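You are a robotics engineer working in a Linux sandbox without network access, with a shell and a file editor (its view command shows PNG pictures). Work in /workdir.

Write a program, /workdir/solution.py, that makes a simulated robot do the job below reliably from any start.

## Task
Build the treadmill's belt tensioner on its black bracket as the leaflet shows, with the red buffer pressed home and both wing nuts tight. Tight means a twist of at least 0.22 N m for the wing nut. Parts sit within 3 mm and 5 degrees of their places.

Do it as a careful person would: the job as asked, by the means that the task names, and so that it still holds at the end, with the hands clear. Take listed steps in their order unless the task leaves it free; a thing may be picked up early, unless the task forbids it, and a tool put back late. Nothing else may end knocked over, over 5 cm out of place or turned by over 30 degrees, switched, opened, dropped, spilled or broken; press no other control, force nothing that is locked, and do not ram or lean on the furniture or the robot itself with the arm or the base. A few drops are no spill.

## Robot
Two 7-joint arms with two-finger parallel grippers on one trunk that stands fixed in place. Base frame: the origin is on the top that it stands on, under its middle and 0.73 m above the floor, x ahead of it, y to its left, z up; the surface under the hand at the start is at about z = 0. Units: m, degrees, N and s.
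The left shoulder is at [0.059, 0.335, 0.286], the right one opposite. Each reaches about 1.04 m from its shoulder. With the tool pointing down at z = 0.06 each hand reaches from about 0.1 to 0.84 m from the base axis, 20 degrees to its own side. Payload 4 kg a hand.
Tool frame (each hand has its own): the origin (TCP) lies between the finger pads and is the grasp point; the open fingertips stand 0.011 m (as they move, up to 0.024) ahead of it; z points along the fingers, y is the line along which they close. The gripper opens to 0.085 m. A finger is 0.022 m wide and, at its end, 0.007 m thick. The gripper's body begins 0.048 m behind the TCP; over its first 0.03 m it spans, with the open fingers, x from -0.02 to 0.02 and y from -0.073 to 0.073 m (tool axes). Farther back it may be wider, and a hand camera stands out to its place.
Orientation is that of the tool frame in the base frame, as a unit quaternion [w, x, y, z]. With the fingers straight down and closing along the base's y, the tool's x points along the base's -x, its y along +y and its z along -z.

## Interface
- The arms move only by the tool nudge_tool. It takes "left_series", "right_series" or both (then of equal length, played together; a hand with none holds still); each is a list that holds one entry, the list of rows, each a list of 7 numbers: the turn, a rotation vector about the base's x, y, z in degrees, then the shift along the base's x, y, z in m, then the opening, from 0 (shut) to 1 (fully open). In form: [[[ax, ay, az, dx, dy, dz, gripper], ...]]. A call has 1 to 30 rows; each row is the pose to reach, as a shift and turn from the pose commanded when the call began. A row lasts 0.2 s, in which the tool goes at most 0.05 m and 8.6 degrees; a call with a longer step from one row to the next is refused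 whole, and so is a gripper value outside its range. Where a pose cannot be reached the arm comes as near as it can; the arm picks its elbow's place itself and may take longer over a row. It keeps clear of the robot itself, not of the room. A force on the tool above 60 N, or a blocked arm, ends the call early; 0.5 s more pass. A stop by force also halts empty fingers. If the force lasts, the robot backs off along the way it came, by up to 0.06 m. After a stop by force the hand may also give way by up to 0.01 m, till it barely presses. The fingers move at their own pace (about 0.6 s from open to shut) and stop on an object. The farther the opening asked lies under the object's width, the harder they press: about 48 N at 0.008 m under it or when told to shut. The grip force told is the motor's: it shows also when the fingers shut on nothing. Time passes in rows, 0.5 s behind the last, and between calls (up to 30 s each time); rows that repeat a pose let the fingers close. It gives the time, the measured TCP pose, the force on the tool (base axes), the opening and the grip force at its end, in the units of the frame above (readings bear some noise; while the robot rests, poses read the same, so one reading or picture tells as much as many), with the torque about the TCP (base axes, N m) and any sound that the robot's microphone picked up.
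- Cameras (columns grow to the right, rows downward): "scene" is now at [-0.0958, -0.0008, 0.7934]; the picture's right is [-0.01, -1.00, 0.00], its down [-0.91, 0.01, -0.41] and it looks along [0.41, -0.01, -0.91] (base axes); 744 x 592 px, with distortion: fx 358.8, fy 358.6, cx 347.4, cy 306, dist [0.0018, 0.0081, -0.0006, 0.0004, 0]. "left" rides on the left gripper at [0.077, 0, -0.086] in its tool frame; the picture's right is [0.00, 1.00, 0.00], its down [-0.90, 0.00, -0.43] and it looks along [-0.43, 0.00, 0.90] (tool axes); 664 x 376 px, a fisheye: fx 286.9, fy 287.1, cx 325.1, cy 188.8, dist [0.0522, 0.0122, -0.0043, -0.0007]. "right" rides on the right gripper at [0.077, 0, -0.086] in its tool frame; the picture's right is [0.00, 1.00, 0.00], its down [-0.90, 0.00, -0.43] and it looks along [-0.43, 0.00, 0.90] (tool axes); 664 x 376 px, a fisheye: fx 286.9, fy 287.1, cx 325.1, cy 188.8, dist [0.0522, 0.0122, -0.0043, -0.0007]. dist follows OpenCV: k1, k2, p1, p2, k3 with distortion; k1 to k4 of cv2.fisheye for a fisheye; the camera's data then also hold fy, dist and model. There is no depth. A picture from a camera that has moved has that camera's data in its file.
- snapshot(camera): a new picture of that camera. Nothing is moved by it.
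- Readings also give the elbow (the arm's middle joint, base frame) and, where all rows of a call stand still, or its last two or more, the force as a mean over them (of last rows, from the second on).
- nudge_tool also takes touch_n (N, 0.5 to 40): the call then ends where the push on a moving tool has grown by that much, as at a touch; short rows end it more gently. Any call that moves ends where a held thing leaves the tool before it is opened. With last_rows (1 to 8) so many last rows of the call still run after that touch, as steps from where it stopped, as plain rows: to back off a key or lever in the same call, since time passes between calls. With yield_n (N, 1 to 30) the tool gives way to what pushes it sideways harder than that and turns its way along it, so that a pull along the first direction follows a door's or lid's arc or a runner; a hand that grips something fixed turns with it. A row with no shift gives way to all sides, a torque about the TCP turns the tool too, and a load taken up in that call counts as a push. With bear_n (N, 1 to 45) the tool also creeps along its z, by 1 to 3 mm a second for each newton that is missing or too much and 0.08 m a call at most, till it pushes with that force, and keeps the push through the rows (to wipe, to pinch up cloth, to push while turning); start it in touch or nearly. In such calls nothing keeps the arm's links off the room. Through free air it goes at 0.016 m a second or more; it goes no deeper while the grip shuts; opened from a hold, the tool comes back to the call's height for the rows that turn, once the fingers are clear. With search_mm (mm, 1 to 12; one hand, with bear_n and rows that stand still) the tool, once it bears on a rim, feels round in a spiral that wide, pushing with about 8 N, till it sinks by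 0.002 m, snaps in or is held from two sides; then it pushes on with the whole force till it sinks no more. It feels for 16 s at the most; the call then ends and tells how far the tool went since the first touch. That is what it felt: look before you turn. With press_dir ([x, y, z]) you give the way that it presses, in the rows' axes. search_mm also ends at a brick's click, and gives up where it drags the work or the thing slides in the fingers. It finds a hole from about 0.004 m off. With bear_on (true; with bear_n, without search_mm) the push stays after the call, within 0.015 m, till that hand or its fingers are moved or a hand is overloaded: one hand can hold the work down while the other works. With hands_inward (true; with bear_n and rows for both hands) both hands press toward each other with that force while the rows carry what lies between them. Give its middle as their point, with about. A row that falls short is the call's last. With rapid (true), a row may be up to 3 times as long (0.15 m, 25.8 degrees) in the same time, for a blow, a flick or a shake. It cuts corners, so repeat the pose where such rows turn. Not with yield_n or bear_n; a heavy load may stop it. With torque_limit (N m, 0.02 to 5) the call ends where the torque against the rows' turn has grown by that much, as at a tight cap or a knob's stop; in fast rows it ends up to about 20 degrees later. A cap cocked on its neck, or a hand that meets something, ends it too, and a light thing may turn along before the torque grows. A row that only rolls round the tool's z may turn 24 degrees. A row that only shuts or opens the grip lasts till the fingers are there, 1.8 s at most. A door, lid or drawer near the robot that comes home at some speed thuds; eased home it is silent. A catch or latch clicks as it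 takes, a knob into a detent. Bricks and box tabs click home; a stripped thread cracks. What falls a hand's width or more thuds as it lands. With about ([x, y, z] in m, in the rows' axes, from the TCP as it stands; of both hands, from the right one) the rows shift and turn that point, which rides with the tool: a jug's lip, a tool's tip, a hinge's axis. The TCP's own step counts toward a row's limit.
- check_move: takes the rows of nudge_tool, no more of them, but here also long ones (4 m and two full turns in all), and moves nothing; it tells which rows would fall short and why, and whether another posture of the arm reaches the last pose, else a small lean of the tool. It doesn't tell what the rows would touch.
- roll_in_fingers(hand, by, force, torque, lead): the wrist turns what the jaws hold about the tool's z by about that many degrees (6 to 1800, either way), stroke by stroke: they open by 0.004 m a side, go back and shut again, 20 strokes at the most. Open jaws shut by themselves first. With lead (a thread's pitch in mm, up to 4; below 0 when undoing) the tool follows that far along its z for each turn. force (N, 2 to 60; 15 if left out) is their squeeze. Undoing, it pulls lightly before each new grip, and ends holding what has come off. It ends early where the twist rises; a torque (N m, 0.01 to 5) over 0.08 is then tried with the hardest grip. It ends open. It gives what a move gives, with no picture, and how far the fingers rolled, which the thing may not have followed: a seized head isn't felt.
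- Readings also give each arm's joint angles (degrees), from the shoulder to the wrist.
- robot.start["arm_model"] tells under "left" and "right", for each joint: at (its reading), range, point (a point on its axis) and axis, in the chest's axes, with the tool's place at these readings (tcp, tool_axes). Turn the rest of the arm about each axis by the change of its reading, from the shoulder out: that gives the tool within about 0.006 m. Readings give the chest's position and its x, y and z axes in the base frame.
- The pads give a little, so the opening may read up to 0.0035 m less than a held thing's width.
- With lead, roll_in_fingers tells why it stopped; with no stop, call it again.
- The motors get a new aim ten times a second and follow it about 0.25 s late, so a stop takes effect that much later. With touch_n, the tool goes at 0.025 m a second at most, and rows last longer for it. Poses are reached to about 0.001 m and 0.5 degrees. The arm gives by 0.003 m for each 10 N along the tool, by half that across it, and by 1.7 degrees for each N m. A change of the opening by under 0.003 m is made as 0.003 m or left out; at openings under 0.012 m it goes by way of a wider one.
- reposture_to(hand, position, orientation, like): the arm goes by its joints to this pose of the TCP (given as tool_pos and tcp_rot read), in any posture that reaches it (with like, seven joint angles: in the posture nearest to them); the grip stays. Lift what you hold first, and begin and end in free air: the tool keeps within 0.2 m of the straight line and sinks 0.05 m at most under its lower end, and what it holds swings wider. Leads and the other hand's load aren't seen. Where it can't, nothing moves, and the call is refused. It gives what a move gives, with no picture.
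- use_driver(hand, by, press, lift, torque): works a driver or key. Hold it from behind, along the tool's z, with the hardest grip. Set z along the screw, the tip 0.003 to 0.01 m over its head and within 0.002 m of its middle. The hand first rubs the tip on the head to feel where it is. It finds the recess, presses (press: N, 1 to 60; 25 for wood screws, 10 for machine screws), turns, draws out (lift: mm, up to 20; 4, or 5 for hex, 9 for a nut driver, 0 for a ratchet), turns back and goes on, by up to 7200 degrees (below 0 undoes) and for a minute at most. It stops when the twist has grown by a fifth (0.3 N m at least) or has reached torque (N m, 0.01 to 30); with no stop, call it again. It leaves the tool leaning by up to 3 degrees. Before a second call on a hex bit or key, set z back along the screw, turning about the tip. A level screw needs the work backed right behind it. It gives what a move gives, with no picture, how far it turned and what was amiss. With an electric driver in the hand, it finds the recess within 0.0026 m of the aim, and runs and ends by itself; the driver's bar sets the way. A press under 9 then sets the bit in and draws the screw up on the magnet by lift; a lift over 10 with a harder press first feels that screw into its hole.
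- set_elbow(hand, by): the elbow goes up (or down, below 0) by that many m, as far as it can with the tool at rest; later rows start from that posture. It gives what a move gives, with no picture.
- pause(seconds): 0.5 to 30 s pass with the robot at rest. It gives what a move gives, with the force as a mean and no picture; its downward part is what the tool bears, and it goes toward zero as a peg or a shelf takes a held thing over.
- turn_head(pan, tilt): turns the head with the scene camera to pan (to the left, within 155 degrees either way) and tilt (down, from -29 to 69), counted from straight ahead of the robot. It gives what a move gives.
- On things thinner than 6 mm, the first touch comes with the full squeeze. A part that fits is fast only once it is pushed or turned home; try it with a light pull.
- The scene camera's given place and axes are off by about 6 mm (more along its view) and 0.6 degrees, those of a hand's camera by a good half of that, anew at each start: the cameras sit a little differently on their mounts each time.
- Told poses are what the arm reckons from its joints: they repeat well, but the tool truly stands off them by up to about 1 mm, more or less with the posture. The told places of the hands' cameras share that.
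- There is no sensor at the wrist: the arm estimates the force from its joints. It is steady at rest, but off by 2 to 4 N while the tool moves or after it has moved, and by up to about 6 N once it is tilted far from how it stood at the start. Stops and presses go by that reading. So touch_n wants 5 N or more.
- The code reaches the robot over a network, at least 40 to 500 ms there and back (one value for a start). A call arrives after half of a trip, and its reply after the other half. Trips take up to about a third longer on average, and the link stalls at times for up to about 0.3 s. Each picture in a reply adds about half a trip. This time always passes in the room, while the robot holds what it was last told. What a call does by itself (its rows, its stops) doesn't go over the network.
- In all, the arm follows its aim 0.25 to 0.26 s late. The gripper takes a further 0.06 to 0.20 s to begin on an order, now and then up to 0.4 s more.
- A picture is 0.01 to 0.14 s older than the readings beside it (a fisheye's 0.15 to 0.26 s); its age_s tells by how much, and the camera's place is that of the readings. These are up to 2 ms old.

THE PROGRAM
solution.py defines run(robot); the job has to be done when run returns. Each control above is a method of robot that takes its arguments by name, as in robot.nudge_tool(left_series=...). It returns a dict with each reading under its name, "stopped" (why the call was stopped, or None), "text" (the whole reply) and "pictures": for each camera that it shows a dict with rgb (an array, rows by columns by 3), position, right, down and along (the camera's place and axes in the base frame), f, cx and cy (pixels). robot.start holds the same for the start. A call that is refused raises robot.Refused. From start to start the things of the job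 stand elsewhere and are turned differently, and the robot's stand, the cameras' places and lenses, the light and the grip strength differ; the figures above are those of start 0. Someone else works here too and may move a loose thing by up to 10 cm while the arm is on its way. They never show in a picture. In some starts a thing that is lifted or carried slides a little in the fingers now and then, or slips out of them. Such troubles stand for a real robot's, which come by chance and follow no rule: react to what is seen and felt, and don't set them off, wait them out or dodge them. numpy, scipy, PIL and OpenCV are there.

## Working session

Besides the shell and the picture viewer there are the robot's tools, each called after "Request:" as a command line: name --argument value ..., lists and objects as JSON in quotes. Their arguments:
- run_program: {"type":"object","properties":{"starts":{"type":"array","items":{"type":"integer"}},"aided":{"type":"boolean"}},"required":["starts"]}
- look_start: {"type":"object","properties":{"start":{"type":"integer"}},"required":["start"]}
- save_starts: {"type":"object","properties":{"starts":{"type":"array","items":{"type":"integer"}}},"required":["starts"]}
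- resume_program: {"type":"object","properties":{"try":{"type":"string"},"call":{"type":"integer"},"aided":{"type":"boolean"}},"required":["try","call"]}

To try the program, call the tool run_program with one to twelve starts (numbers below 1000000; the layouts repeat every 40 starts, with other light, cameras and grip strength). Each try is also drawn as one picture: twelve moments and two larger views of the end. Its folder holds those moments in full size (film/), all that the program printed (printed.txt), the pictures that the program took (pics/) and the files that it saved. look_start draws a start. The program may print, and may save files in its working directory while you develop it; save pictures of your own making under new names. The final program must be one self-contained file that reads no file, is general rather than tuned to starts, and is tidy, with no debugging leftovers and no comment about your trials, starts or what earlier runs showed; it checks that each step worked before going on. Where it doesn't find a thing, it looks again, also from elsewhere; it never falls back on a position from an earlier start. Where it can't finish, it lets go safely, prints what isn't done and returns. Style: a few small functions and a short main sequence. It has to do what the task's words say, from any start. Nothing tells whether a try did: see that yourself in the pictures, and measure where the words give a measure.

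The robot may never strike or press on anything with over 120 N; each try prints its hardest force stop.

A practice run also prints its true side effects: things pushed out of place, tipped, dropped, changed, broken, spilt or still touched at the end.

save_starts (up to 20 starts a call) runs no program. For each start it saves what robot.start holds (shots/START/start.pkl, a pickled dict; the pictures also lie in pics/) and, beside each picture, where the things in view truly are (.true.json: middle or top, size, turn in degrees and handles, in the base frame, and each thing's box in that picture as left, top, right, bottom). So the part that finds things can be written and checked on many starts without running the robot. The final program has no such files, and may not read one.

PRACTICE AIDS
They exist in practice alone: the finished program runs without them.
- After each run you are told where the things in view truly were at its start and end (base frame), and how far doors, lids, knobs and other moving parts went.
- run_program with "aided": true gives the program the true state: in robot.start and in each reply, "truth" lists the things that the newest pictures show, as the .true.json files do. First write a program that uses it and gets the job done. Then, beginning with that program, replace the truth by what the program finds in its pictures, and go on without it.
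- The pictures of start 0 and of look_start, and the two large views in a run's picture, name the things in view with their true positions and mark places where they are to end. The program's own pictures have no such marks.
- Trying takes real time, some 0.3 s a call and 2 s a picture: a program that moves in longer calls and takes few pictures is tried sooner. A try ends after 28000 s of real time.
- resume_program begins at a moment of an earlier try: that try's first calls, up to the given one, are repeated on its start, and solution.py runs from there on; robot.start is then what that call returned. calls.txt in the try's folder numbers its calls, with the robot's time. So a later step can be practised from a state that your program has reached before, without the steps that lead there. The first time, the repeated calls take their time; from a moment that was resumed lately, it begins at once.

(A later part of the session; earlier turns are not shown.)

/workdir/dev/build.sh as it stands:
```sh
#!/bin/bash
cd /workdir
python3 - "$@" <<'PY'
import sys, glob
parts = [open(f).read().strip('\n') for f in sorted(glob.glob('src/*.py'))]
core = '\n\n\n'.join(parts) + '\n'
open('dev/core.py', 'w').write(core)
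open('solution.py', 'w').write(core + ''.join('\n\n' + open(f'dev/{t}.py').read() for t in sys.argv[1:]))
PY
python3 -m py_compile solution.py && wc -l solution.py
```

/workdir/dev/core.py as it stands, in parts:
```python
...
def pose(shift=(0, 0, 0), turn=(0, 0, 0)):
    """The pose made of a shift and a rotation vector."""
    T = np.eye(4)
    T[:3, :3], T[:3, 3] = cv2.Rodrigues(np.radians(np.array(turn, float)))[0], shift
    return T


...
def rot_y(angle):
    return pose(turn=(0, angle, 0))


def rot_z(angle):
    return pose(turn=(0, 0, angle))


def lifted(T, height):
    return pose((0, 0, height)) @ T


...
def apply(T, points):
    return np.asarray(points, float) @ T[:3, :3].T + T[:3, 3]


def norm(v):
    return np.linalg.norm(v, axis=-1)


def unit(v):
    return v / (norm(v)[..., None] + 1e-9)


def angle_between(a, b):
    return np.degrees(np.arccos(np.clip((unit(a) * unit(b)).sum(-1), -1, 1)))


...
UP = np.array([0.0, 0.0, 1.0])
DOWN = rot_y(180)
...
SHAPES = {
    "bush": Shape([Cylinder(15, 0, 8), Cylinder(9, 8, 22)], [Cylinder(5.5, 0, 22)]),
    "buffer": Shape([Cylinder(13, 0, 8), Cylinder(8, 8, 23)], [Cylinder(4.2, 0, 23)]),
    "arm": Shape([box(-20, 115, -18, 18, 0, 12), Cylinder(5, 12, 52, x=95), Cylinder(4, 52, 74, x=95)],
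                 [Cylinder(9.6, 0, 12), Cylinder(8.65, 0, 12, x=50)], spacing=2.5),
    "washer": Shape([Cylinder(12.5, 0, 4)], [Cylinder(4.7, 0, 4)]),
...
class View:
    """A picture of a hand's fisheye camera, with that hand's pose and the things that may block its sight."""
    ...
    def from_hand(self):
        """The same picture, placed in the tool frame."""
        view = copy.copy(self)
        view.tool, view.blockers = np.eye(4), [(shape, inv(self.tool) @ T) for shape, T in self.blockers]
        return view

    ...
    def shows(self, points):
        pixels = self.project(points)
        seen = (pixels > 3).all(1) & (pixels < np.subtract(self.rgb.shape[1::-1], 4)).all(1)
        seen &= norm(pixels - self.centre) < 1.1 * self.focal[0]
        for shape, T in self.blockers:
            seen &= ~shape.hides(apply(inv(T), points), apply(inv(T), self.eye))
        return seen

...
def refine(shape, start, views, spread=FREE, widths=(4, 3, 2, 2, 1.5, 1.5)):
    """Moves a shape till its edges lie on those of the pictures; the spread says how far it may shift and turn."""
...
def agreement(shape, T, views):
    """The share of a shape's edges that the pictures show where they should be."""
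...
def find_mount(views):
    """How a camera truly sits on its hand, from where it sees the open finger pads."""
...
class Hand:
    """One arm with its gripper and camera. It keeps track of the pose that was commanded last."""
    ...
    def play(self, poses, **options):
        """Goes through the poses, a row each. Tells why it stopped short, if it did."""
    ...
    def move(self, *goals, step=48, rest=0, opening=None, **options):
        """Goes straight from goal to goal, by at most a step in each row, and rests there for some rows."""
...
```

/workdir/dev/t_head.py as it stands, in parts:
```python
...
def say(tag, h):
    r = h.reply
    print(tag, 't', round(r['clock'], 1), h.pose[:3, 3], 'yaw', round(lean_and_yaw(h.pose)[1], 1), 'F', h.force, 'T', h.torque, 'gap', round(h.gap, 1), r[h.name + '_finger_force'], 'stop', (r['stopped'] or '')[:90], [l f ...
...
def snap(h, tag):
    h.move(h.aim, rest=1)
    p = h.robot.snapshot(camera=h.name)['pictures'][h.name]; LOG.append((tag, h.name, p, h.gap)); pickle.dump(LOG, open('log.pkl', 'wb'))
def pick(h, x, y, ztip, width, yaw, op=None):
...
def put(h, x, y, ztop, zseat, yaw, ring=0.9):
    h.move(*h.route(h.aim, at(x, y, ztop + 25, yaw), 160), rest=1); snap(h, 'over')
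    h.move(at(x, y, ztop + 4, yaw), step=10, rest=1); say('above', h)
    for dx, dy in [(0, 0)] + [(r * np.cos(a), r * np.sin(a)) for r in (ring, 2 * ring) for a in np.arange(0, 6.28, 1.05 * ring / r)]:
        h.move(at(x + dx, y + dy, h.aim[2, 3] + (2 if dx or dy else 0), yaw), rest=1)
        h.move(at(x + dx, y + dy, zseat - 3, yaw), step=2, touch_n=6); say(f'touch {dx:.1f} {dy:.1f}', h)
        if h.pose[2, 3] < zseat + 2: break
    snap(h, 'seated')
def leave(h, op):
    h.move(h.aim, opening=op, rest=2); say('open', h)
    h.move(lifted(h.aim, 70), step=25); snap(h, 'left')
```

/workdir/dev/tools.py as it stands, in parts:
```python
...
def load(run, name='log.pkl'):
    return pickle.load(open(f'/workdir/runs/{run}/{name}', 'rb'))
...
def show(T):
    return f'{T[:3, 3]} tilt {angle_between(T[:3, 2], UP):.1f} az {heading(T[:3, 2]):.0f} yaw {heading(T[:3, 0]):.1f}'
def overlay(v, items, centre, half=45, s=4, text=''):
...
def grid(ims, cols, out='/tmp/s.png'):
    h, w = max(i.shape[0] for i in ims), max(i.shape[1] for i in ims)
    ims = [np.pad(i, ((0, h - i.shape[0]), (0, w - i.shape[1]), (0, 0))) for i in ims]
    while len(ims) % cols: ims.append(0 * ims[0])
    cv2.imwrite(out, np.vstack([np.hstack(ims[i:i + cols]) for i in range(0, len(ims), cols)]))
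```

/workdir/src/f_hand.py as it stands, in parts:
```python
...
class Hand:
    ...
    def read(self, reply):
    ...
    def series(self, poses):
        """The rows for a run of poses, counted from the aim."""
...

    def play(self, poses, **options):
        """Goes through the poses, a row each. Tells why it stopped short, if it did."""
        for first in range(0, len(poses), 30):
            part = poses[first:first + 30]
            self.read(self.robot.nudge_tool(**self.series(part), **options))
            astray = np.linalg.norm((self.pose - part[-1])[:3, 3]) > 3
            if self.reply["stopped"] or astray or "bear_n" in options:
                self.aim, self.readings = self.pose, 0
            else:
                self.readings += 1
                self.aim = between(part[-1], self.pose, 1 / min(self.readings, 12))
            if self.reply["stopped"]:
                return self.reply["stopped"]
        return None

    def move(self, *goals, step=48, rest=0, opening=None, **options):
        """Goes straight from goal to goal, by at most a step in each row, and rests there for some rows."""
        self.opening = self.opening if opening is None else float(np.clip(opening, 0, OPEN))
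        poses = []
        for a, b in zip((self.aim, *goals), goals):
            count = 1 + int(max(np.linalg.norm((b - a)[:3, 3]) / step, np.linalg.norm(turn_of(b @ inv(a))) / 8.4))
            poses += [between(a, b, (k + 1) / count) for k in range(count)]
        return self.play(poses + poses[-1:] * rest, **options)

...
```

```bash
cd /workdir; cut -c1-135 runs/010_start2/printed.txt | head -12; cat > /tmp/a.py <<'EOF'
from tools import *
m = pickle.load(open('/tmp/m2.pkl', 'rb'))
B = [View(l[2], l[3], m) for l in load('010_start2')]
ims = []
def f(name, shape, T, views, spread, c=None, half=60):
    T = refine(shape, T, views, spread); print(name, show(T), round(agreement(shape, T, views), 2))
    ims.append(overlay(views[0], [(shape, T)], apply(T, shape.middle if c is None else c), half, 560 / (2 * half + 1), name)); return T
G = pose((50, 0, 24.8)) @ DOWN
H = f('arm pushed', SHAPES['arm'], G @ pose((50,0,0)) @ rot_y(3) @ pose((-50,0,0)), [B[0].from_hand()], (3, 3, 3, 3, 8, 3), (20,0,10), half=110); print('     world', show(B[0].tool @ H))
f('arm left', SHAPES['arm'], pose((250, 105, 33)) @ rot_z(-90) @ rot_y(5), [B[1]], (3, 3, 3, 3, 8, 3), half=130)
ims.append(overlay(B[4], [], (250, 95, 35), 56, 5))
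grid(ims, 3)
EOF
dev/py /tmp/a.py
```

```text
push 8 t 59.6 [249.5  54.4  58.3] yaw -90.1 F [-0.3  0.2 -3.4] T [-0.07 -0.15 -0.06] gap 36.0 42.6 stop stopped in row 3 (left hand): t
push 12 t 61.5 [249.9  54.4  54.4] yaw -89.8 F [-1.6 -1.3 -3.5] T [ 0.21 -0.26  0.07] gap 36.0 41.8 stop stopped in row 6 (left hand): 
push 18 t 63.2 [250.   54.4  54.1] yaw -89.9 F [-1.1  1.1 -3. ] T [-0.15 -0.11  0.05] gap 36.0 41.8 stop stopped in row 5 (left hand): 
push 25 t 65.2 [250.1  54.3  53.9] yaw -89.9 F [-1.1 -1.9 -3.2] T [ 0.27 -0.13 -0.05] gap 36.0 42.3 stop stopped in row 6 (left hand): 
open t 67.9 [250.   54.4  53.9] yaw -89.8 F [-1.3 -2.  -1.3] T [ 0.32 -0.13 -0.05] gap 49.6 0.1 stop  []
down t 77.2 [379.5 199.9  41.2] yaw 179.9 F [-1.8 -0.8 -2.5] T [ 0.17 -0.19 -0.01] gap 44.8 0.0 stop  []
grip t 79.0 [379.6 200.2  41.2] yaw 179.9 F [-1.8 -0.8 -2.5] T [ 0.18 -0.18 -0.01] gap 24.8 41.7 stop  []
lift t 81.9 [380.3 200.6 141.1] yaw 179.9 F [-0.7 -0.6 -2.8] T [ 0.09  0.   -0.19] gap 24.8 41.5 stop  []
above t 87.5 [250.5 105.2  88.5] yaw 180.0 F [-1.2 -1.3 -1.8] T [ 0.22 -0.22 -0.04] gap 24.8 42.2 stop  []
touch 0.0 0.0 t 91.7 [250.4 105.2  69.9] yaw 180.0 F [-3.1 -0.3 -2.1] T [ 0.13 -0.46 -0.11] gap 24.8 41.8 stop stopped in row 13 (left 
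touch 0.9 0.0 t 94.0 [250.9 105.1  69.9] yaw 180.0 F [-2.3  0.4 -2.2] T [ 0.1  -0.19 -0.04] gap 24.8 42.0 stop stopped in row 3 (left h
touch 0.4 0.8 t 96.4 [251.2 105.2  69.8] yaw 180.0 F [-2.1 -1.1 -1.4] T [0.16 0.03 0.02] gap 24.8 41.8 stop stopped in row 3 (left hand
arm pushed [49.98 -0.36 22.52] tilt 176.1 az 175 yaw 179.9 0.82
     world [249.86 104.27  31.56] tilt 3.7 az -83 yaw -89.8
arm left [249.73 104.01  30.09] tilt 3.6 az -84 yaw -89.8 0.81
```

View /tmp/s.png

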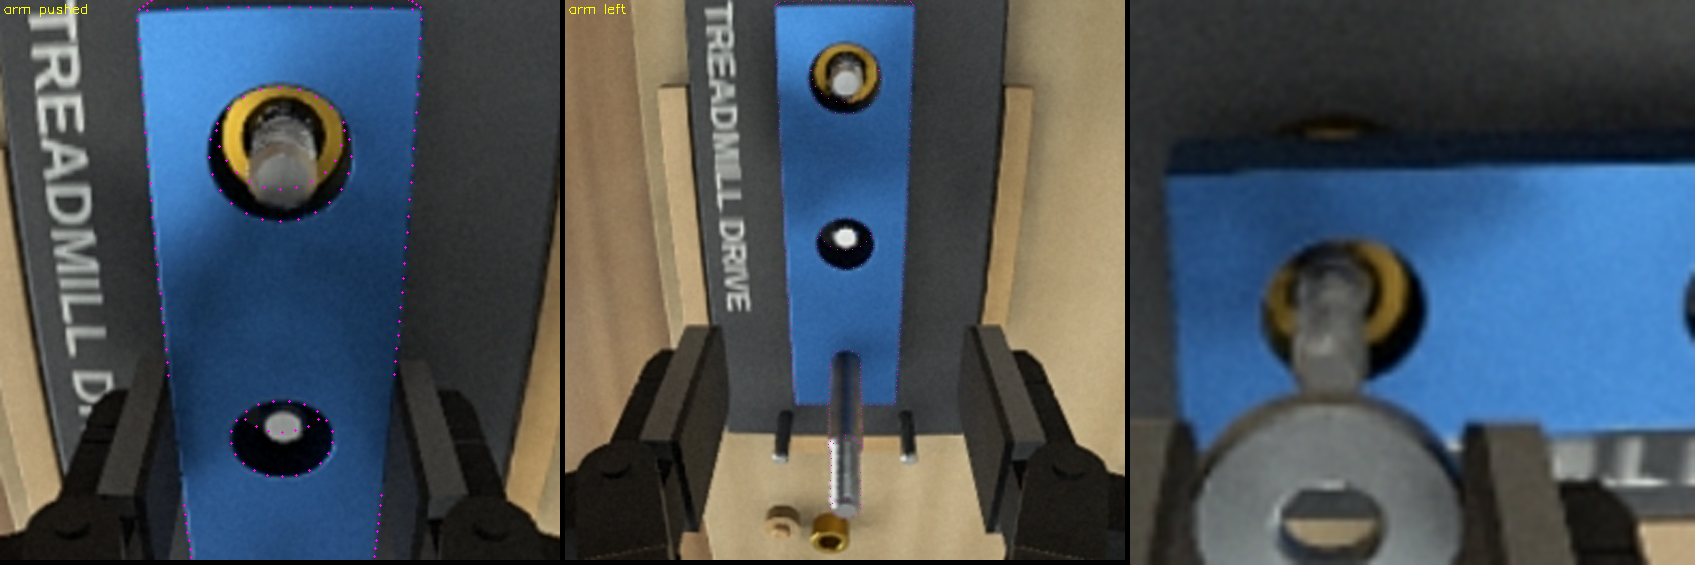

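```bash
cd /workdir; cat > /tmp/a.py <<'EOF'
from tools import *
m = pickle.load(open('/tmp/m2.pkl', 'rb'))
ims = []
for run, c in (('005_start2', (122, 10, 11)), ('004_start0', (118, -52, 11))):
    L = load(run); V = [View(l[2]['pictures'][l[0]], 85.3) for l in L if l[0] == 'left']
    m = find_mount(V[:5]); R = []
    for v in V:
        v.mount = m; d = v.eye - c
        if v.shows(np.array([c], float))[0]: R.append((np.sin(np.radians(angle_between(d, UP))) / norm(d), v, angle_between(d, UP), norm(d)))
    R.sort(key=lambda r: -r[0])
    for r in R[:4]: ims.append(overlay(r[1], [], c, 32, 6.5, f'{r[2]:.0f} {r[3]:.0f}'))
m = pickle.load(open('/tmp/m2.pkl', 'rb'))
A = [View(l[2], l[3], m) for l in load('008_start2')]
ims.append(overlay(A[1].from_hand(), [], (0, 0, 22), 42, 5)); ims.append(overlay(A[3].from_hand(), [], (0, 0, 22), 42, 5)); ims.append(overlay(A[7], [], (250, 105, 30), 42, 5));  ims.append(overlay(A[12], [], (250, 105, 30), 42, 5))
grid(ims, 4)
EOF
dev/py /tmp/a.py; ls pics start0/pics | head -30; ls /tmp/*.png
```

```text
pics:

start0/pics:
000_left.json
000_left.png
000_right.json
000_right.png
000_scene.json
000_scene.png
/tmp/a.png
/tmp/b.png
/tmp/c.png
/tmp/l0.png
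/tmp/l1.png
/tmp/l2.png
/tmp/s.png
```

View /tmp/s.png

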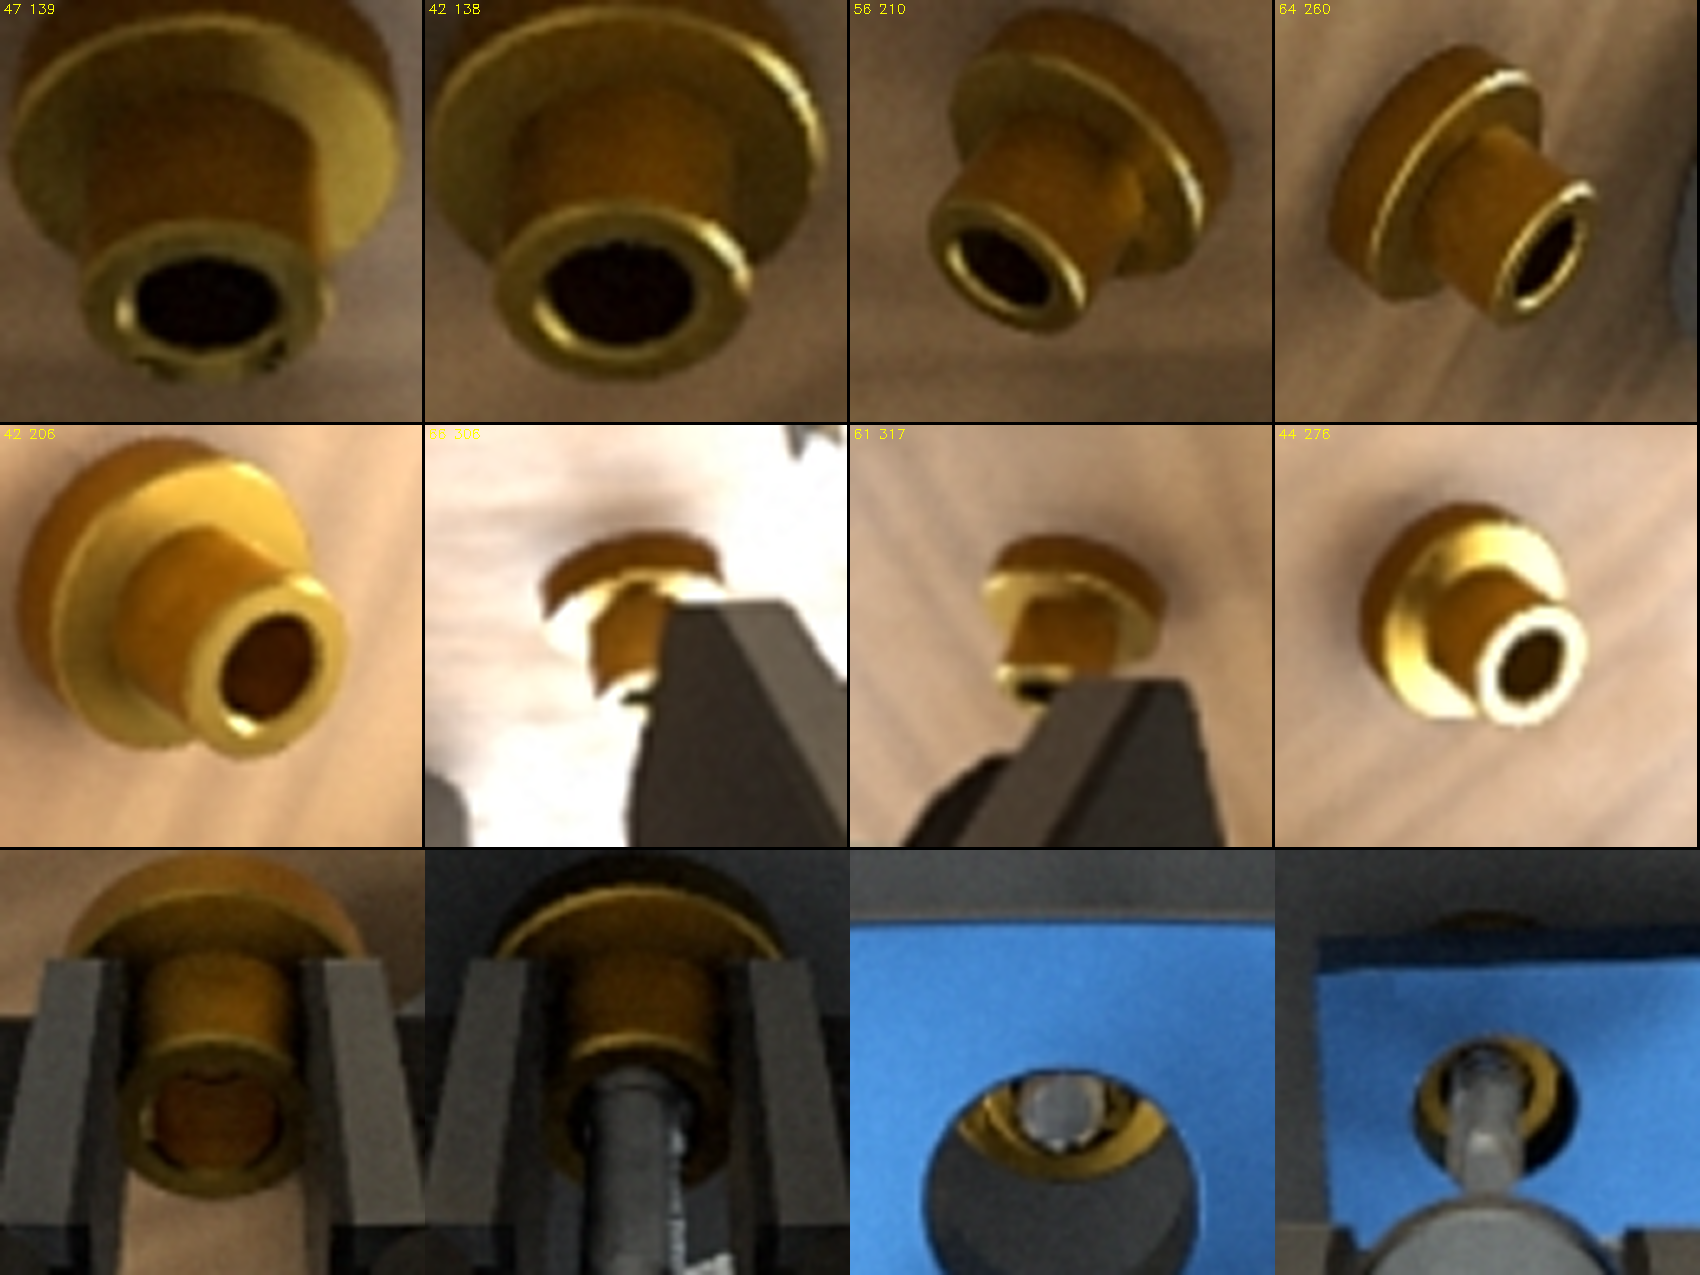

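```bash
cd /workdir; sed -n 35,45p runs/010_start2/calls.txt; cat > dev/t_p.py <<'EOF'
def run(robot):
    L = Hand(robot, 'left'); L.opening = 0
    L.move(L.aim, opening=55, rest=2)
    T = pose((250, 97, 55)) @ rot_z(270) @ DOWN
    L.move(lifted(L.aim, 10), lifted(T, 10), T, step=10); say('at', L)
    L.move(T, opening=0, rest=3); say('grip', L)
    for k in range(1, 15):
        L.move(lifted(T, -k), rest=1); say(f'push {k}', L)
        if L.force[2] > 35: break
    snap(L, 'pushed')
    L.move(lifted(L.aim, 8), rest=1); say('back', L)
EOF
dev/build.sh t_head t_p
```

```text
35 59.6 s nudge_tool
36 61.5 s nudge_tool
37 63.2 s nudge_tool
38 65.2 s nudge_tool
39 66.2 s nudge_tool
40 66.3 s snapshot
41 67.9 s nudge_tool
42 69.1 s nudge_tool
43 70.2 s nudge_tool
44 70.3 s snapshot
45 74.3 s nudge_tool
555 solution.py
```

Request:
resume_program --try "010_start2" --call 34

```text
start 2: the program ran to its end; ended at 81 s after 20 calls; force stops 0; side effects: tn arm is still touched; picture: runs/011_start2/film.png
truly, at the start (base frame, m): pivot bush middle [0.122, 0.01, 0.011], turned -103.0 degrees; swing arm middle [0.302, 0.349, 0.046], turned -144.0 degrees; thick washer middle [0.38, 0.2, 0.019], turned -90.0 degrees; axle spacer middle [0.243, -0.11, 0.015], turned -101.0 degrees; ball bearing middle [0.22, -0.17, 0.022], turned -90.0 degrees; idler pulley middle [0.099, -0.138, 0.014], turned 43.0 degrees; ball bearing middle [0.385, -0.17, 0.022], turned -90.0 degrees; thick washer middle [0.38, -0.095, 0.019], turned -90.0 degrees; belt guide middle [0.133, -0.242, 0.009], turned 35.0 degrees; stop buffer middle [0.171, 0.284, 0.016], turned -107.0 degrees; wing nut middle [0.37, 0.095, 0.019], turned -90.0 degrees; wing nut middle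 [0.419, -0.023, 0.017], turned 178.0 degrees; tensioner leaflet middle [0.6, 0.25, 0.133], turned -90.0 degrees; peg tin middle [0.61, -0.16, 0.02], turned -90.0 degrees; peg middle [0.59, -0.25, 0.008], turned -6.0 degrees; tensioner parts board middle [0.335, 0.05, 0.011], turned -90.0 degrees
truly, at the end (base frame, m): pivot bush middle [0.25, 0.104, 0.028], turned -97.0 degrees; swing arm middle [0.251, 0.056, 0.062], turned -90.0 degrees; thick washer middle [0.38, 0.2, 0.019], turned -90.0 degrees; axle spacer middle [0.243, -0.11, 0.015], turned -101.0 degrees; ball bearing middle [0.22, -0.17, 0.022], turned -90.0 degrees; idler pulley middle [0.099, -0.138, 0.014], turned 43.0 degrees; ball bearing middle [0.385, -0.17, 0.022], turned -90.0 degrees; thick washer middle [0.38, -0.095, 0.019], turned -90.0 degrees; belt guide middle [0.133, -0.242, 0.009], turned 35.0 degrees; stop buffer middle [0.171, 0.284, 0.016], turned -108.0 degrees; wing nut middle [0.37, 0.095, 0.019], turned -90.0 degrees; wing nut middle [0.417, -0.023, 0.017], turned 178.0 degrees; tensioner bracket middle [0.25, 0.049, 0.035], turned -90.0 degrees; tensioner parts board middle [0.335, 0.05, 0.011], turned -90.0 degrees; serviette middle [0.09, -0.723, 0.017], its own corners [[0.093, -0.654, 0.003], [0.021, -0.71, 0.001], [0.07, -0.859, 0.001], [0.17, -0.72, 0.001]], 34% lying open; tensioner leaflet middle [0.6, 0.25, 0.133], turned -90.0 degrees
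at t 62.4 [250.1  97.2  55.6] yaw -89.6 F [-0.6 -2.5 -3.5] T [ 0.38 -0.15  0.18] gap 54.8 0.0 stop  []
grip t 64.3 [249.9  97.2  55.2] yaw -90.2 F [-3.1  2.2 -1.2] T [ 0.03 -0.05  0.05] gap 36.0 41.9 stop  []
push 1 t 65.4 [249.8  97.2  55.1] yaw -90.2 F [-2.7  1.5  1.3] T [ 0.07 -0.07  0.05] gap 36.0 41.3 stop  []
push 2 t 66.4 [250.1  97.3  54.6] yaw -90.2 F [-2.6  2.1  4. ] T [ 0.04 -0.05  0.  ] gap 36.0 41.7 stop  []
push 3 t 67.5 [250.   97.1  54.4] yaw -89.5 F [-2.8  1.2  7. ] T [ 0.19  0.03 -0.02] gap 36.0 41.8 stop  []
push 4 t 68.5 [250.1  97.1  54.4] yaw -89.5 F [-3.   2.1  9.8] T [ 0.17  0.03 -0.07] gap 36.0 42.0 stop  []
push 5 t 69.6 [250.4  96.9  52.9] yaw -90.2 F [-4.2  4.1 20.2] T [ 0.05 -0.06  0.08] gap 36.0 41.7 stop  []
push 6 t 70.6 [250.5  96.7  50.4] yaw -90.3 F [-2.8  4.5 23.8] T [ 0.01 -0.02 -0.14] gap 36.0 41.6 stop  []
push 7 t 71.7 [250.5  96.8  49.4] yaw -90.3 F [-4.   3.4 23.7] T [-0.11 -0.01 -0.14] gap 36.0 41.8 stop  []
push 8 t 72.7 [250.6  96.6  47.7] yaw -89.9 F [-3.9  4.2 24. ] T [ 0.08 -0.29 -0.15] gap 36.0 42.0 stop  []
push 9 t 73.8 [250.5  96.5  47. ] yaw -89.8 F [-3.6  2.1 23.1] T [-0.07 -0.1  -0.09] gap 36.0 42.2 stop  []
push 10 t 74.8 [250.5  96.3  45.7] yaw -89.8 F [-2.8  2.2 22.8] T [-0.09 -0.05 -0.08] gap 36.0 41.4 stop  []
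push 11 t 75.8 [250.5  96.3  45.6] yaw -89.8 F [-3.2  2.8 27.6] T [-0.03 -0.02 -0.09] gap 36.0 41.8 stop  []
push 12 t 76.9 [250.5  96.2  45.5] yaw -89.8 F [-3.6  2.6 30.6] T [ 0.08 -0.06 -0.06] gap 36.0 41.2 stop  []
push 13 t 77.9 [250.5  96.1  43.8] yaw -89.8 F [-3.4  0.3 30.5] T [ 0.21 -0.13 -0.07] gap 36.0 41.0 stop  []
push 14 t 79.0 [250.5  96.1  43.8] yaw -89.8 F [-3.4  0.6 32.5] T [ 0.24 -0.11 -0.17] gap 36.0 40.4 stop  []
back t 81.4 [250.5  96.   43.7] yaw -89.7 F [-1.8 -1.6 14.3] T [ 0.35 -0.19  0.06] gap 36.0 40.4 stop  []
```

```bash
cd /workdir; cut -c1-125 runs/011_start2/printed.txt
```

```text
at t 62.4 [250.1  97.2  55.6] yaw -89.6 F [-0.6 -2.5 -3.5] T [ 0.38 -0.15  0.18] gap 54.8 0.0 stop  []
grip t 64.3 [249.9  97.2  55.2] yaw -90.2 F [-3.1  2.2 -1.2] T [ 0.03 -0.05  0.05] gap 36.0 41.9 stop  []
push 1 t 65.4 [249.8  97.2  55.1] yaw -90.2 F [-2.7  1.5  1.3] T [ 0.07 -0.07  0.05] gap 36.0 41.3 stop  []
push 2 t 66.4 [250.1  97.3  54.6] yaw -90.2 F [-2.6  2.1  4. ] T [ 0.04 -0.05  0.  ] gap 36.0 41.7 stop  []
push 3 t 67.5 [250.   97.1  54.4] yaw -89.5 F [-2.8  1.2  7. ] T [ 0.19  0.03 -0.02] gap 36.0 41.8 stop  []
push 4 t 68.5 [250.1  97.1  54.4] yaw -89.5 F [-3.   2.1  9.8] T [ 0.17  0.03 -0.07] gap 36.0 42.0 stop  []
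push 5 t 69.6 [250.4  96.9  52.9] yaw -90.2 F [-4.2  4.1 20.2] T [ 0.05 -0.06  0.08] gap 36.0 41.7 stop  []
push 6 t 70.6 [250.5  96.7  50.4] yaw -90.3 F [-2.8  4.5 23.8] T [ 0.01 -0.02 -0.14] gap 36.0 41.6 stop  []
push 7 t 71.7 [250.5  96.8  49.4] yaw -90.3 F [-4.   3.4 23.7] T [-0.11 -0.01 -0.14] gap 36.0 41.8 stop  []
push 8 t 72.7 [250.6  96.6  47.7] yaw -89.9 F [-3.9  4.2 24. ] T [ 0.08 -0.29 -0.15] gap 36.0 42.0 stop  []
push 9 t 73.8 [250.5  96.5  47. ] yaw -89.8 F [-3.6  2.1 23.1] T [-0.07 -0.1  -0.09] gap 36.0 42.2 stop  []
push 10 t 74.8 [250.5  96.3  45.7] yaw -89.8 F [-2.8  2.2 22.8] T [-0.09 -0.05 -0.08] gap 36.0 41.4 stop  []
push 11 t 75.8 [250.5  96.3  45.6] yaw -89.8 F [-3.2  2.8 27.6] T [-0.03 -0.02 -0.09] gap 36.0 41.8 stop  []
push 12 t 76.9 [250.5  96.2  45.5] yaw -89.8 F [-3.6  2.6 30.6] T [ 0.08 -0.06 -0.06] gap 36.0 41.2 stop  []
push 13 t 77.9 [250.5  96.1  43.8] yaw -89.8 F [-3.4  0.3 30.5] T [ 0.21 -0.13 -0.07] gap 36.0 41.0 stop  []
push 14 t 79.0 [250.5  96.1  43.8] yaw -89.8 F [-3.4  0.6 32.5] T [ 0.24 -0.11 -0.17] gap 36.0 40.4 stop  []
back t 81.4 [250.5  96.   43.7] yaw -89.7 F [-1.8 -1.6 14.3] T [ 0.35 -0.19  0.06] gap 36.0 40.4 stop  []
```

```bash
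cd /workdir
cat > dev/t_p.py <<'EOF'
def run(robot):
    L = Hand(robot, 'left'); L.opening = 0
    leave(L, 50)
    T = pick(L, 380, 200, 17.5, 25, 180); z = T[2, 3] - 17
    put(L, 250.4, 104.6, z + 60, z + 39, 180); leave(L, 35)
    T = pick(L, 370, 95, 11, 16, 90); z = T[2, 3] - 9
    put(L, 250.4, 104.8, z + 60, z + 55, 220); print('nut bottom', L.pose[2, 3] - z)
    L.move(lifted(L.aim, -14), step=2, touch_n=7); say('touch', L); print('nut bottom', L.pose[2, 3] - z); snap(L, 'on')
    for k in range(3):
        A = L.aim
        L.play([A @ rot_z(20 * (i + 1)) for i in range(9)], bear_n=5, torque_limit=0.2); say(f'stroke {k}', L); print('nut bottom', L.pose[2, 3] - z)
        print(L.reply['text'][-400:])
        if L.reply['stopped']: break
        L.move(L.aim, opening=50, rest=2); A = L.aim
        L.play([A @ rot_z(-20 * (i + 1)) for i in range(9)]); snap(L, 'back')
        L.move(L.aim, opening=0, rest=2); say('regrip', L)
EOF
dev/build.sh t_head t_p
```

```text
560 solution.py
```

Request:
resume_program --try "011_start2" --call 54

```text
start 2: the program ran to its end; ended at 171 s after 56 calls; force stops 0; side effects: tn nut0 is still touched; picture: runs/012_start2/film.png
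truly, at the start (base frame, m): pivot bush middle [0.122, 0.01, 0.011], turned -103.0 degrees; swing arm middle [0.302, 0.349, 0.046], turned -144.0 degrees; thick washer middle [0.38, 0.2, 0.019], turned -90.0 degrees; axle spacer middle [0.243, -0.11, 0.015], turned -101.0 degrees; ball bearing middle [0.22, -0.17, 0.022], turned -90.0 degrees; idler pulley middle [0.099, -0.138, 0.014], turned 43.0 degrees; ball bearing middle [0.385, -0.17, 0.022], turned -90.0 degrees; thick washer middle [0.38, -0.095, 0.019], turned -90.0 degrees; belt guide middle [0.133, -0.242, 0.009], turned 35.0 degrees; stop buffer middle [0.171, 0.284, 0.016], turned -107.0 degrees; wing nut middle [0.37, 0.095, 0.019], turned -90.0 degrees; wing nut middle [0.419, -0.023, 0.017], turned 178.0 degrees; tensioner leaflet middle [0.6, 0.25, 0.133], turned -90.0 degrees; peg tin middle [0.61, -0.16, 0.02], turned -90.0 degrees; peg middle [0.59, -0.25, 0.008], turned -6.0 degrees; tensioner parts board middle [0.335, 0.05, 0.011], turned -90.0 degrees
truly, at the end (base frame, m): swing arm middle [0.251, 0.056, 0.062], turned -90.0 degrees; thick washer middle [0.251, 0.104, 0.041], turned -90.0 degrees; axle spacer middle [0.243, -0.11, 0.015], turned -101.0 degrees; ball bearing middle [0.22, -0.17, 0.022], turned -90.0 degrees; idler pulley middle [0.099, -0.138, 0.014], turned 43.0 degrees; ball bearing middle [0.385, -0.17, 0.022], turned -90.0 degrees; thick washer middle [0.38, -0.095, 0.019], turned -90.0 degrees; belt guide middle [0.133, -0.242, 0.009], turned 35.0 degrees; stop buffer middle [0.171, 0.284, 0.016], turned -108.0 degrees; wing nut middle [0.251, 0.104, 0.059], turned 7.0 degrees; wing nut middle [0.417, -0.023, 0.017], turned 178.0 degrees; tensioner bracket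 middle [0.25, 0.049, 0.035], turned -90.0 degrees; tensioner parts board middle [0.335, 0.05, 0.011], turned -90.0 degrees; serviette middle [0.09, -0.723, 0.017], its own corners [[0.093, -0.654, 0.003], [0.021, -0.71, 0.001], [0.07, -0.859, 0.001], [0.17, -0.72, 0.001]], 34% lying open; tensioner leaflet middle [0.6, 0.25, 0.133], turned -90.0 degrees
.9 135.3] yaw 90.1 F [-2.  -1.8 -1.9] T [ 0.34 -0.17 -0.08] gap 15.9 41.4 stop  []
above t 132.5 [250.5 105.1  90.2] yaw -140.0 F [-1.4 -1.5 -2. ] T [ 0.32 -0.08 -0.13] gap 15.9 41.5 stop  []
touch 0.0 0.0 t 135.4 [250.4 105.2  78.5] yaw -140.0 F [-2.1 -0.7 -2.8] T [ 0.17 -0.21 -0.13] gap 15.9 42.1 stop  []
nut bottom 52.48421271261792
touch t 137.9 [250.6 105.1  76.2] yaw -139.9 F [-1.5 -0.6 -0.8] T [ 0.17 -0.02 -0.05] gap 15.9 41.5 stop stopped in row 3 (left hand): the force on the tool changed by as much as was asked; the c []
nut bottom 49.884212712617924
stroke 0 t 146.6 [249.8 104.5  75.5] yaw 39.9 F [-3.  -0.6  3.9] T [ 0.22 -0.18 -0.11] gap 15.9 42.2 stop  []
nut bottom 49.18421271261792
.001]
right_contact_force: [-0.3, 1.2, 0.7]
right_wrist_torque: [-0.12, -0.04, -0.03]
right_finger_gap: 0.0853
right_finger_force: 0.1
right_joint angles: [-66.5, -0.5, 20.1, 99.1, -0.1, 81.5, 27.0]
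right_elbow: [0.0541, -0.331, 0.7069]
left joints allow a turn about the tool's z of: [160.0, -340.0]
chest position: [0.0, -0.0, 0.2859]
chest axes: [[1.0, 0.0, 0.0], [0.0, 1.0, 0.0], [0.0, 0.0, 1.0]]
regrip t 154.8 [250.  104.6  73.3] yaw -140.0 F [-2.7 -0.2 -2.3] T [ 0.2  -0.06 -0.04] gap 15.9 42.1 stop  []
stroke 1 t 160.1 [250.4 104.9  72.6] yaw 40.0 F [-3.7 -0.8  7.2] T [ 0.21 -0.18  0.13] gap 15.9 41.6 stop  []
nut bottom 46.284212712617915
ight_contact_force: [-0.2, 1.2, 0.7]
right_wrist_torque: [-0.12, -0.03, -0.02]
right_finger_gap: 0.0853
right_finger_force: 0.1
right_joint angles: [-66.5, -0.5, 20.1, 99.1, -0.1, 81.5, 27.0]
right_elbow: [0.0541, -0.331, 0.7069]
left joints allow a turn about the tool's z of: [160.0, -340.0]
chest position: [0.0, -0.0, 0.2859]
chest axes: [[1.0, 0.0, 0.0001], [0.0, 1.0, 0.0], [-0.0001, 0.0, 1.0]]
regrip t 168.1 [250.3 104.7  69.8] yaw -140.2 F [-2.5  0.3 -1.3] T [ 0.15 -0.27 -0.16] gap 15.9 41.4 stop  []
stroke 2 t 170.6 [250.2 104.9  69.5] yaw -173.8 F [-2.1 -1.1 -2. ] T [ 0.35 -0.17 -0.09] gap 15.9 41.9 stop stopped in row 2 (left hand): the torque grew by the amount asked; the commanded pose is n []
nut bottom 43.18421271261792

right_finger_force: 0.1
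right_joint angles: [-66.5, -0.5, 20.1, 99.1, -0.1, 81.5, 27.0]
right_elbow: [0.0541, -0.331, 0.7069]
left joints allow a turn about the tool's z of: [310.0, -200.0]
chest position: [0.0, -0.0, 0.2859]
chest axes: [[1.0, 0.0, 0.0], [0.0, 1.0, 0.0], [0.0, 0.0, 1.0]]
stopped in row 2 (left hand): the torque grew by the amount asked; the commanded pose is now the measured one
```

```bash
cd /workdir; cut -c1-250 runs/012_start2/printed.txt | head -40
```

```text
open t 83.7 [250.8  96.3  43.6] yaw -89.6 F [-1.6 -0.6 -0.7] T [ 0.22 -0.19  0.05] gap 50.4 0.0 stop  []
down t 93.2 [379.6 200.   41.3] yaw 180.0 F [-1.6 -0.2 -1. ] T [ 0.05 -0.27  0.04] gap 45.2 0.1 stop  []
grip t 94.9 [380.6 200.6  41.5] yaw 180.0 F [-1.  -2.4 -0.4] T [ 0.34 -0.17  0.07] gap 24.8 42.4 stop  []
lift t 97.4 [379.5 199.9 141.5] yaw 180.0 F [-1.6 -1.7 -3.1] T [ 0.23 -0.12 -0.15] gap 24.8 42.0 stop  []
above t 103.0 [251.1 104.6  88.2] yaw 180.0 F [-2.8 -0.2 -2.2] T [ 0.06 -0.5  -0.1 ] gap 24.8 41.6 stop  []
touch 0.0 0.0 t 107.7 [250.6 104.3  63.4] yaw 180.0 F [-2.6  0.  -2. ] T [-0.01 -0.39 -0.08] gap 24.8 42.0 stop stopped in row 14 (left hand): the force on the tool changed by as much as was asked; the  []
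open t 110.4 [250.7 104.3  63.5] yaw 180.0 F [-2.2 -0.7 -1.2] T [ 0.16 -0.21 -0.1 ] gap 34.8 0.1 stop  []
down t 119.9 [369.6  94.8  35.3] yaw 90.1 F [-0.2 -0.3  0.4] T [0.03 0.07 0.  ] gap 34.8 0.2 stop  []
grip t 121.7 [369.7  94.7  35.3] yaw 90.1 F [-0.2 -0.2  0.5] T [0.02 0.08 0.  ] gap 15.9 41.8 stop  []
lift t 124.5 [369.7  94.9 135.3] yaw 90.1 F [-2.  -1.8 -1.9] T [ 0.34 -0.17 -0.08] gap 15.9 41.4 stop  []
above t 132.5 [250.5 105.1  90.2] yaw -140.0 F [-1.4 -1.5 -2. ] T [ 0.32 -0.08 -0.13] gap 15.9 41.5 stop  []
touch 0.0 0.0 t 135.4 [250.4 105.2  78.5] yaw -140.0 F [-2.1 -0.7 -2.8] T [ 0.17 -0.21 -0.13] gap 15.9 42.1 stop  []
nut bottom 52.48421271261792
touch t 137.9 [250.6 105.1  76.2] yaw -139.9 F [-1.5 -0.6 -0.8] T [ 0.17 -0.02 -0.05] gap 15.9 41.5 stop stopped in row 3 (left hand): the force on the tool changed by as much as was asked; the c []
nut bottom 49.884212712617924
stroke 0 t 146.6 [249.8 104.5  75.5] yaw 39.9 F [-3.  -0.6  3.9] T [ 0.22 -0.18 -0.11] gap 15.9 42.2 stop  []
nut bottom 49.18421271261792
.001]
right_contact_force: [-0.3, 1.2, 0.7]
right_wrist_torque: [-0.12, -0.04, -0.03]
right_finger_gap: 0.0853
right_finger_force: 0.1
right_joint angles: [-66.5, -0.5, 20.1, 99.1, -0.1, 81.5, 27.0]
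right_elbow: [0.0541, -0.331, 0.7069]
left joints allow a turn about the tool's z of: [160.0, -340.0]
chest position: [0.0, -0.0, 0.2859]
chest axes: [[1.0, 0.0, 0.0], [0.0, 1.0, 0.0], [0.0, 0.0, 1.0]]
regrip t 154.8 [250.  104.6  73.3] yaw -140.0 F [-2.7 -0.2 -2.3] T [ 0.2  -0.06 -0.04] gap 15.9 42.1 stop  []
stroke 1 t 160.1 [250.4 104.9  72.6] yaw 40.0 F [-3.7 -0.8  7.2] T [ 0.21 -0.18  0.13] gap 15.9 41.6 stop  []
nut bottom 46.284212712617915
ight_contact_force: [-0.2, 1.2, 0.7]
right_wrist_torque: [-0.12, -0.03, -0.02]
right_finger_gap: 0.0853
right_finger_force: 0.1
right_joint angles: [-66.5, -0.5, 20.1, 99.1, -0.1, 81.5, 27.0]
right_elbow: [0.0541, -0.331, 0.7069]
left joints allow a turn about the tool's z of: [160.0, -340.0]
chest position: [0.0, -0.0, 0.2859]
chest axes: [[1.0, 0.0, 0.0001], [0.0, 1.0, 0.0], [-0.0001, 0.0, 1.0]]
regrip t 168.1 [250.3 104.7  69.8] yaw -140.2 F [-2.5  0.3 -1.3] T [ 0.15 -0.27 -0.16] gap 15.9 41.4 stop  []
```

```bash
cd /workdir; sed -n 88,100p runs/012_start2/calls.txt; python3 - <<'EOF'
s = open('/workdir/src/f_hand.py').read()
a = s.index('    def play('); b = s.index('    def move(')
s = s[:a] + '''    def play(self, poses, **options):
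        """Goes through the poses, a row each. Tells why it stopped short, if it did."""
        for first in range(0, len(poses), 30):
            part = poses[first:first + 30]
            self.read(self.robot.nudge_tool(**self.series(part), **options))
            stopped = self.reply["stopped"]
            if stopped and "line" in stopped:
                way = unit((part[-1] - self.aim)[:3, 3])
                self.aim = pose(way * (way @ (self.pose - self.aim)[:3, 3])) @ self.aim
            else:
                self.aim = self.pose if stopped else part[-1]
            if stopped:
                return stopped
        return None

''' + s[b:]
open('/workdir/src/f_hand.py', 'w').write(s)
EOF
cat > dev/t_p.py <<'EOF'
def run(robot):
    L = Hand(robot, 'left'); L.opening = 0
    A = L.aim
    L.move(lifted(A, -1.5)); say('push', L)
    for k in range(16):
        A = L.aim
        if k < 9:
            L.play([A @ pose((0, 0, 0.625 * (i + 1) / 8), (0, 0, 22.5 * (i + 1))) for i in range(8)]); say(f'stroke {k}', L)
        else:
            for i in range(12):
                L.play([A @ pose((0, 0, 0.625 * (i + 1) / 12), (0, 0, 15 * (i + 1)))] * 2); say(f'stroke {k} {i}', L)
                if abs(L.torque[2]) > 1.6: break
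            if i < 11 or abs(L.torque[2]) > 0.6: break
        L.move(L.aim, opening=48, rest=2); A = L.aim
        L.play([A @ rot_z(-22.5 * (i + 1)) for i in range(8)])
        if k % 4 == 0: snap(L, 'back')
        L.move(L.aim, opening=0, rest=2); say('regrip', L)
    snap(L, 'end'); leave(L, 48)
EOF
dev/build.sh t_head t_p
```

```text
88 130.8 s nudge_tool
89 131.0 s snapshot
90 132.5 s nudge_tool
91 133.5 s nudge_tool
92 135.4 s nudge_tool
93 136.4 s nudge_tool
94 136.6 s snapshot
95 137.9 s nudge_tool
96 138.9 s nudge_tool
97 139.1 s snapshot
98 146.6 s nudge_tool
99 148.7 s nudge_tool
100 151.6 s nudge_tool
562 solution.py
```

Request:
resume_program --try "012_start2" --call 96

```text
start 2: the program ran to its end; ended at 297 s after 102 calls; force stops 0; side effects: none; picture: runs/013_start2/film.png
truly, at the start (base frame, m): pivot bush middle [0.122, 0.01, 0.011], turned -103.0 degrees; swing arm middle [0.302, 0.349, 0.046], turned -144.0 degrees; thick washer middle [0.38, 0.2, 0.019], turned -90.0 degrees; axle spacer middle [0.243, -0.11, 0.015], turned -101.0 degrees; ball bearing middle [0.22, -0.17, 0.022], turned -90.0 degrees; idler pulley middle [0.099, -0.138, 0.014], turned 43.0 degrees; ball bearing middle [0.385, -0.17, 0.022], turned -90.0 degrees; thick washer middle [0.38, -0.095, 0.019], turned -90.0 degrees; belt guide middle [0.133, -0.242, 0.009], turned 35.0 degrees; stop buffer middle [0.171, 0.284, 0.016], turned -107.0 degrees; wing nut middle [0.37, 0.095, 0.019], turned -90.0 degrees; wing nut middle [0.419, -0.023, 0.017], turned 178.0 degrees; tensioner leaflet middle [0.6, 0.25, 0.133], turned -90.0 degrees; peg tin middle [0.61, -0.16, 0.02], turned -90.0 degrees; peg middle [0.59, -0.25, 0.008],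 turned -6.0 degrees; tensioner parts board middle [0.335, 0.05, 0.011], turned -90.0 degrees
truly, at the end (base frame, m): swing arm middle [0.251, 0.056, 0.062], turned -91.0 degrees; thick washer middle [0.252, 0.104, 0.041], turned -94.0 degrees; axle spacer middle [0.243, -0.11, 0.015], turned -101.0 degrees; ball bearing middle [0.22, -0.17, 0.022], turned -90.0 degrees; idler pulley middle [0.099, -0.138, 0.014], turned 43.0 degrees; ball bearing middle [0.385, -0.17, 0.022], turned -90.0 degrees; thick washer middle [0.38, -0.095, 0.019], turned -90.0 degrees; belt guide middle [0.133, -0.242, 0.009], turned 35.0 degrees; stop buffer middle [0.171, 0.283, 0.016], turned -109.0 degrees; wing nut middle [0.251, 0.104, 0.053], turned -43.0 degrees; wing nut middle [0.417, -0.023, 0.017], turned 178.0 degrees; tensioner bracket middle [0.25, 0.049, 0.035], turned -91.0 degrees; tensioner parts board middle [0.335, 0.05, 0.011], turned -90.0 degrees; serviette middle [0.09, -0.723, 0.017], its own corners [[0.093, -0.654, 0.003], [0.021, -0.71, 0.001], [0.07, -0.859, 0.001], [0.17, -0.72, 0.001]], 34% lying open; tensioner leaflet middle [0.6, 0.25, 0.133], turned -90.0 degrees
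stop  []
stroke 11 0 t 264.3 [250.6 104.8  67.1] yaw -155.0 F [-1.7 -0.7 -1.4] T [ 0.29 -0.2  -0.05] gap 15.9 41.7 stop  []
stroke 11 1 t 265.3 [250.6 104.8  67. ] yaw -169.9 F [-1.  -1.1 -3. ] T [ 0.22 -0.21  0.02] gap 15.9 41.5 stop  []
stroke 11 2 t 266.4 [250.6 104.7  67. ] yaw 175.0 F [-2.4 -0.9 -1.6] T [ 0.27 -0.32 -0.05] gap 15.9 41.6 stop  []
stroke 11 3 t 267.4 [250.6 104.7  67. ] yaw 160.0 F [-1.3  0.  -2.1] T [-0.06 -0.16 -0.06] gap 15.9 41.5 stop  []
stroke 11 4 t 268.5 [250.6 104.8  67. ] yaw 145.0 F [-1.5 -1.2 -2.5] T [ 0.23 -0.27 -0.06] gap 15.9 42.0 stop  []
stroke 11 5 t 269.6 [250.6 104.8  67. ] yaw 130.1 F [-1.8 -0.4  1.9] T [ 0.25 -0.26  0.1 ] gap 15.9 41.5 stop  []
stroke 11 6 t 270.6 [250.5 104.8  67. ] yaw 115.0 F [-0.2 -1.   1.4] T [ 0.27 -0.05  0.18] gap 15.9 42.1 stop  []
stroke 11 7 t 271.6 [250.6 104.8  67. ] yaw 99.9 F [-2.7 -1.3  1.7] T [ 0.48 -0.12 -0.17] gap 15.9 41.8 stop  []
stroke 11 8 t 272.7 [250.6 104.8  67. ] yaw 84.7 F [-2.2 -0.8  1. ] T [ 0.23 -0.15 -0.08] gap 15.9 42.3 stop  []
stroke 11 9 t 273.8 [250.6 104.7  67. ] yaw 69.9 F [-2.2  0.3  1.2] T [ 0.05 -0.37 -0.16] gap 15.9 42.1 stop  []
stroke 11 10 t 274.8 [250.6 104.7  67. ] yaw 55.0 F [-2.3  0.9  0.9] T [-0.09 -0.1  -0.11] gap 15.9 41.6 stop  []
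stroke 11 11 t 275.8 [250.5 104.6  67. ] yaw 39.9 F [-0.3  0.2  1.7] T [ 0.18  0.   -0.06] gap 15.9 41.9 stop  []
regrip t 282.2 [250.6 104.5  67.5] yaw -140.1 F [-2.3  0.8  3.6] T [ 0.19 -0.17 -0.07] gap 15.9 41.9 stop  []
stroke 12 0 t 283.3 [250.8 104.6  67.3] yaw -154.9 F [-1.9  0.6  1.6] T [ 0.06 -0.4  -0.13] gap 15.2 42.4 stop  []
stroke 12 1 t 284.3 [250.8 104.7  67.2] yaw -169.9 F [-1.5 -0.4  0.1] T [ 0.11 -0.22  0.18] gap 14.9 41.7 stop  []
stroke 12 2 t 285.4 [250.8 104.7  67.2] yaw 175.8 F [-1.8 -2.2  1.7] T [ 0.29 -0.14  0.4 ] gap 15.2 41.5 stop  []
stroke 12 3 t 286.4 [250.9 104.7  67.2] yaw 161.2 F [-4.9 -2.3  3.7] T [ 0.4  -0.53  0.78] gap 15.2 41.6 stop  []
stroke 12 4 t 287.5 [251.  104.7  67.2] yaw 146.6 F [-3.5 -1.1  3.8] T [ 0.17 -0.18  1.  ] gap 15.9 41.7 stop  []
stroke 12 5 t 288.5 [251.3 104.6  66.9] yaw 132.2 F [-2.4 -1.3  3.2] T [0.33 0.11 1.2 ] gap 16.4 41.5 stop  []
stroke 12 6 t 289.6 [251.3 104.6  66.9] yaw 117.9 F [-4.9 -0.2  3.1] T [-0.31 -0.74  1.34] gap 17.2 41.7 stop  []
stroke 12 7 t 290.6 [251.2 104.6  66.7] yaw 103.1 F [-0.9  0.4  5.2] T [0.18 0.15 1.64] gap 20.0 41.6 stop  []
open t 293.9 [251.  104.8  66.7] yaw 102.0 F [-2.4 -1.1 -1.7] T [ 0.31 -0.36 -0.08] gap 47.6 0.1 stop  []
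```

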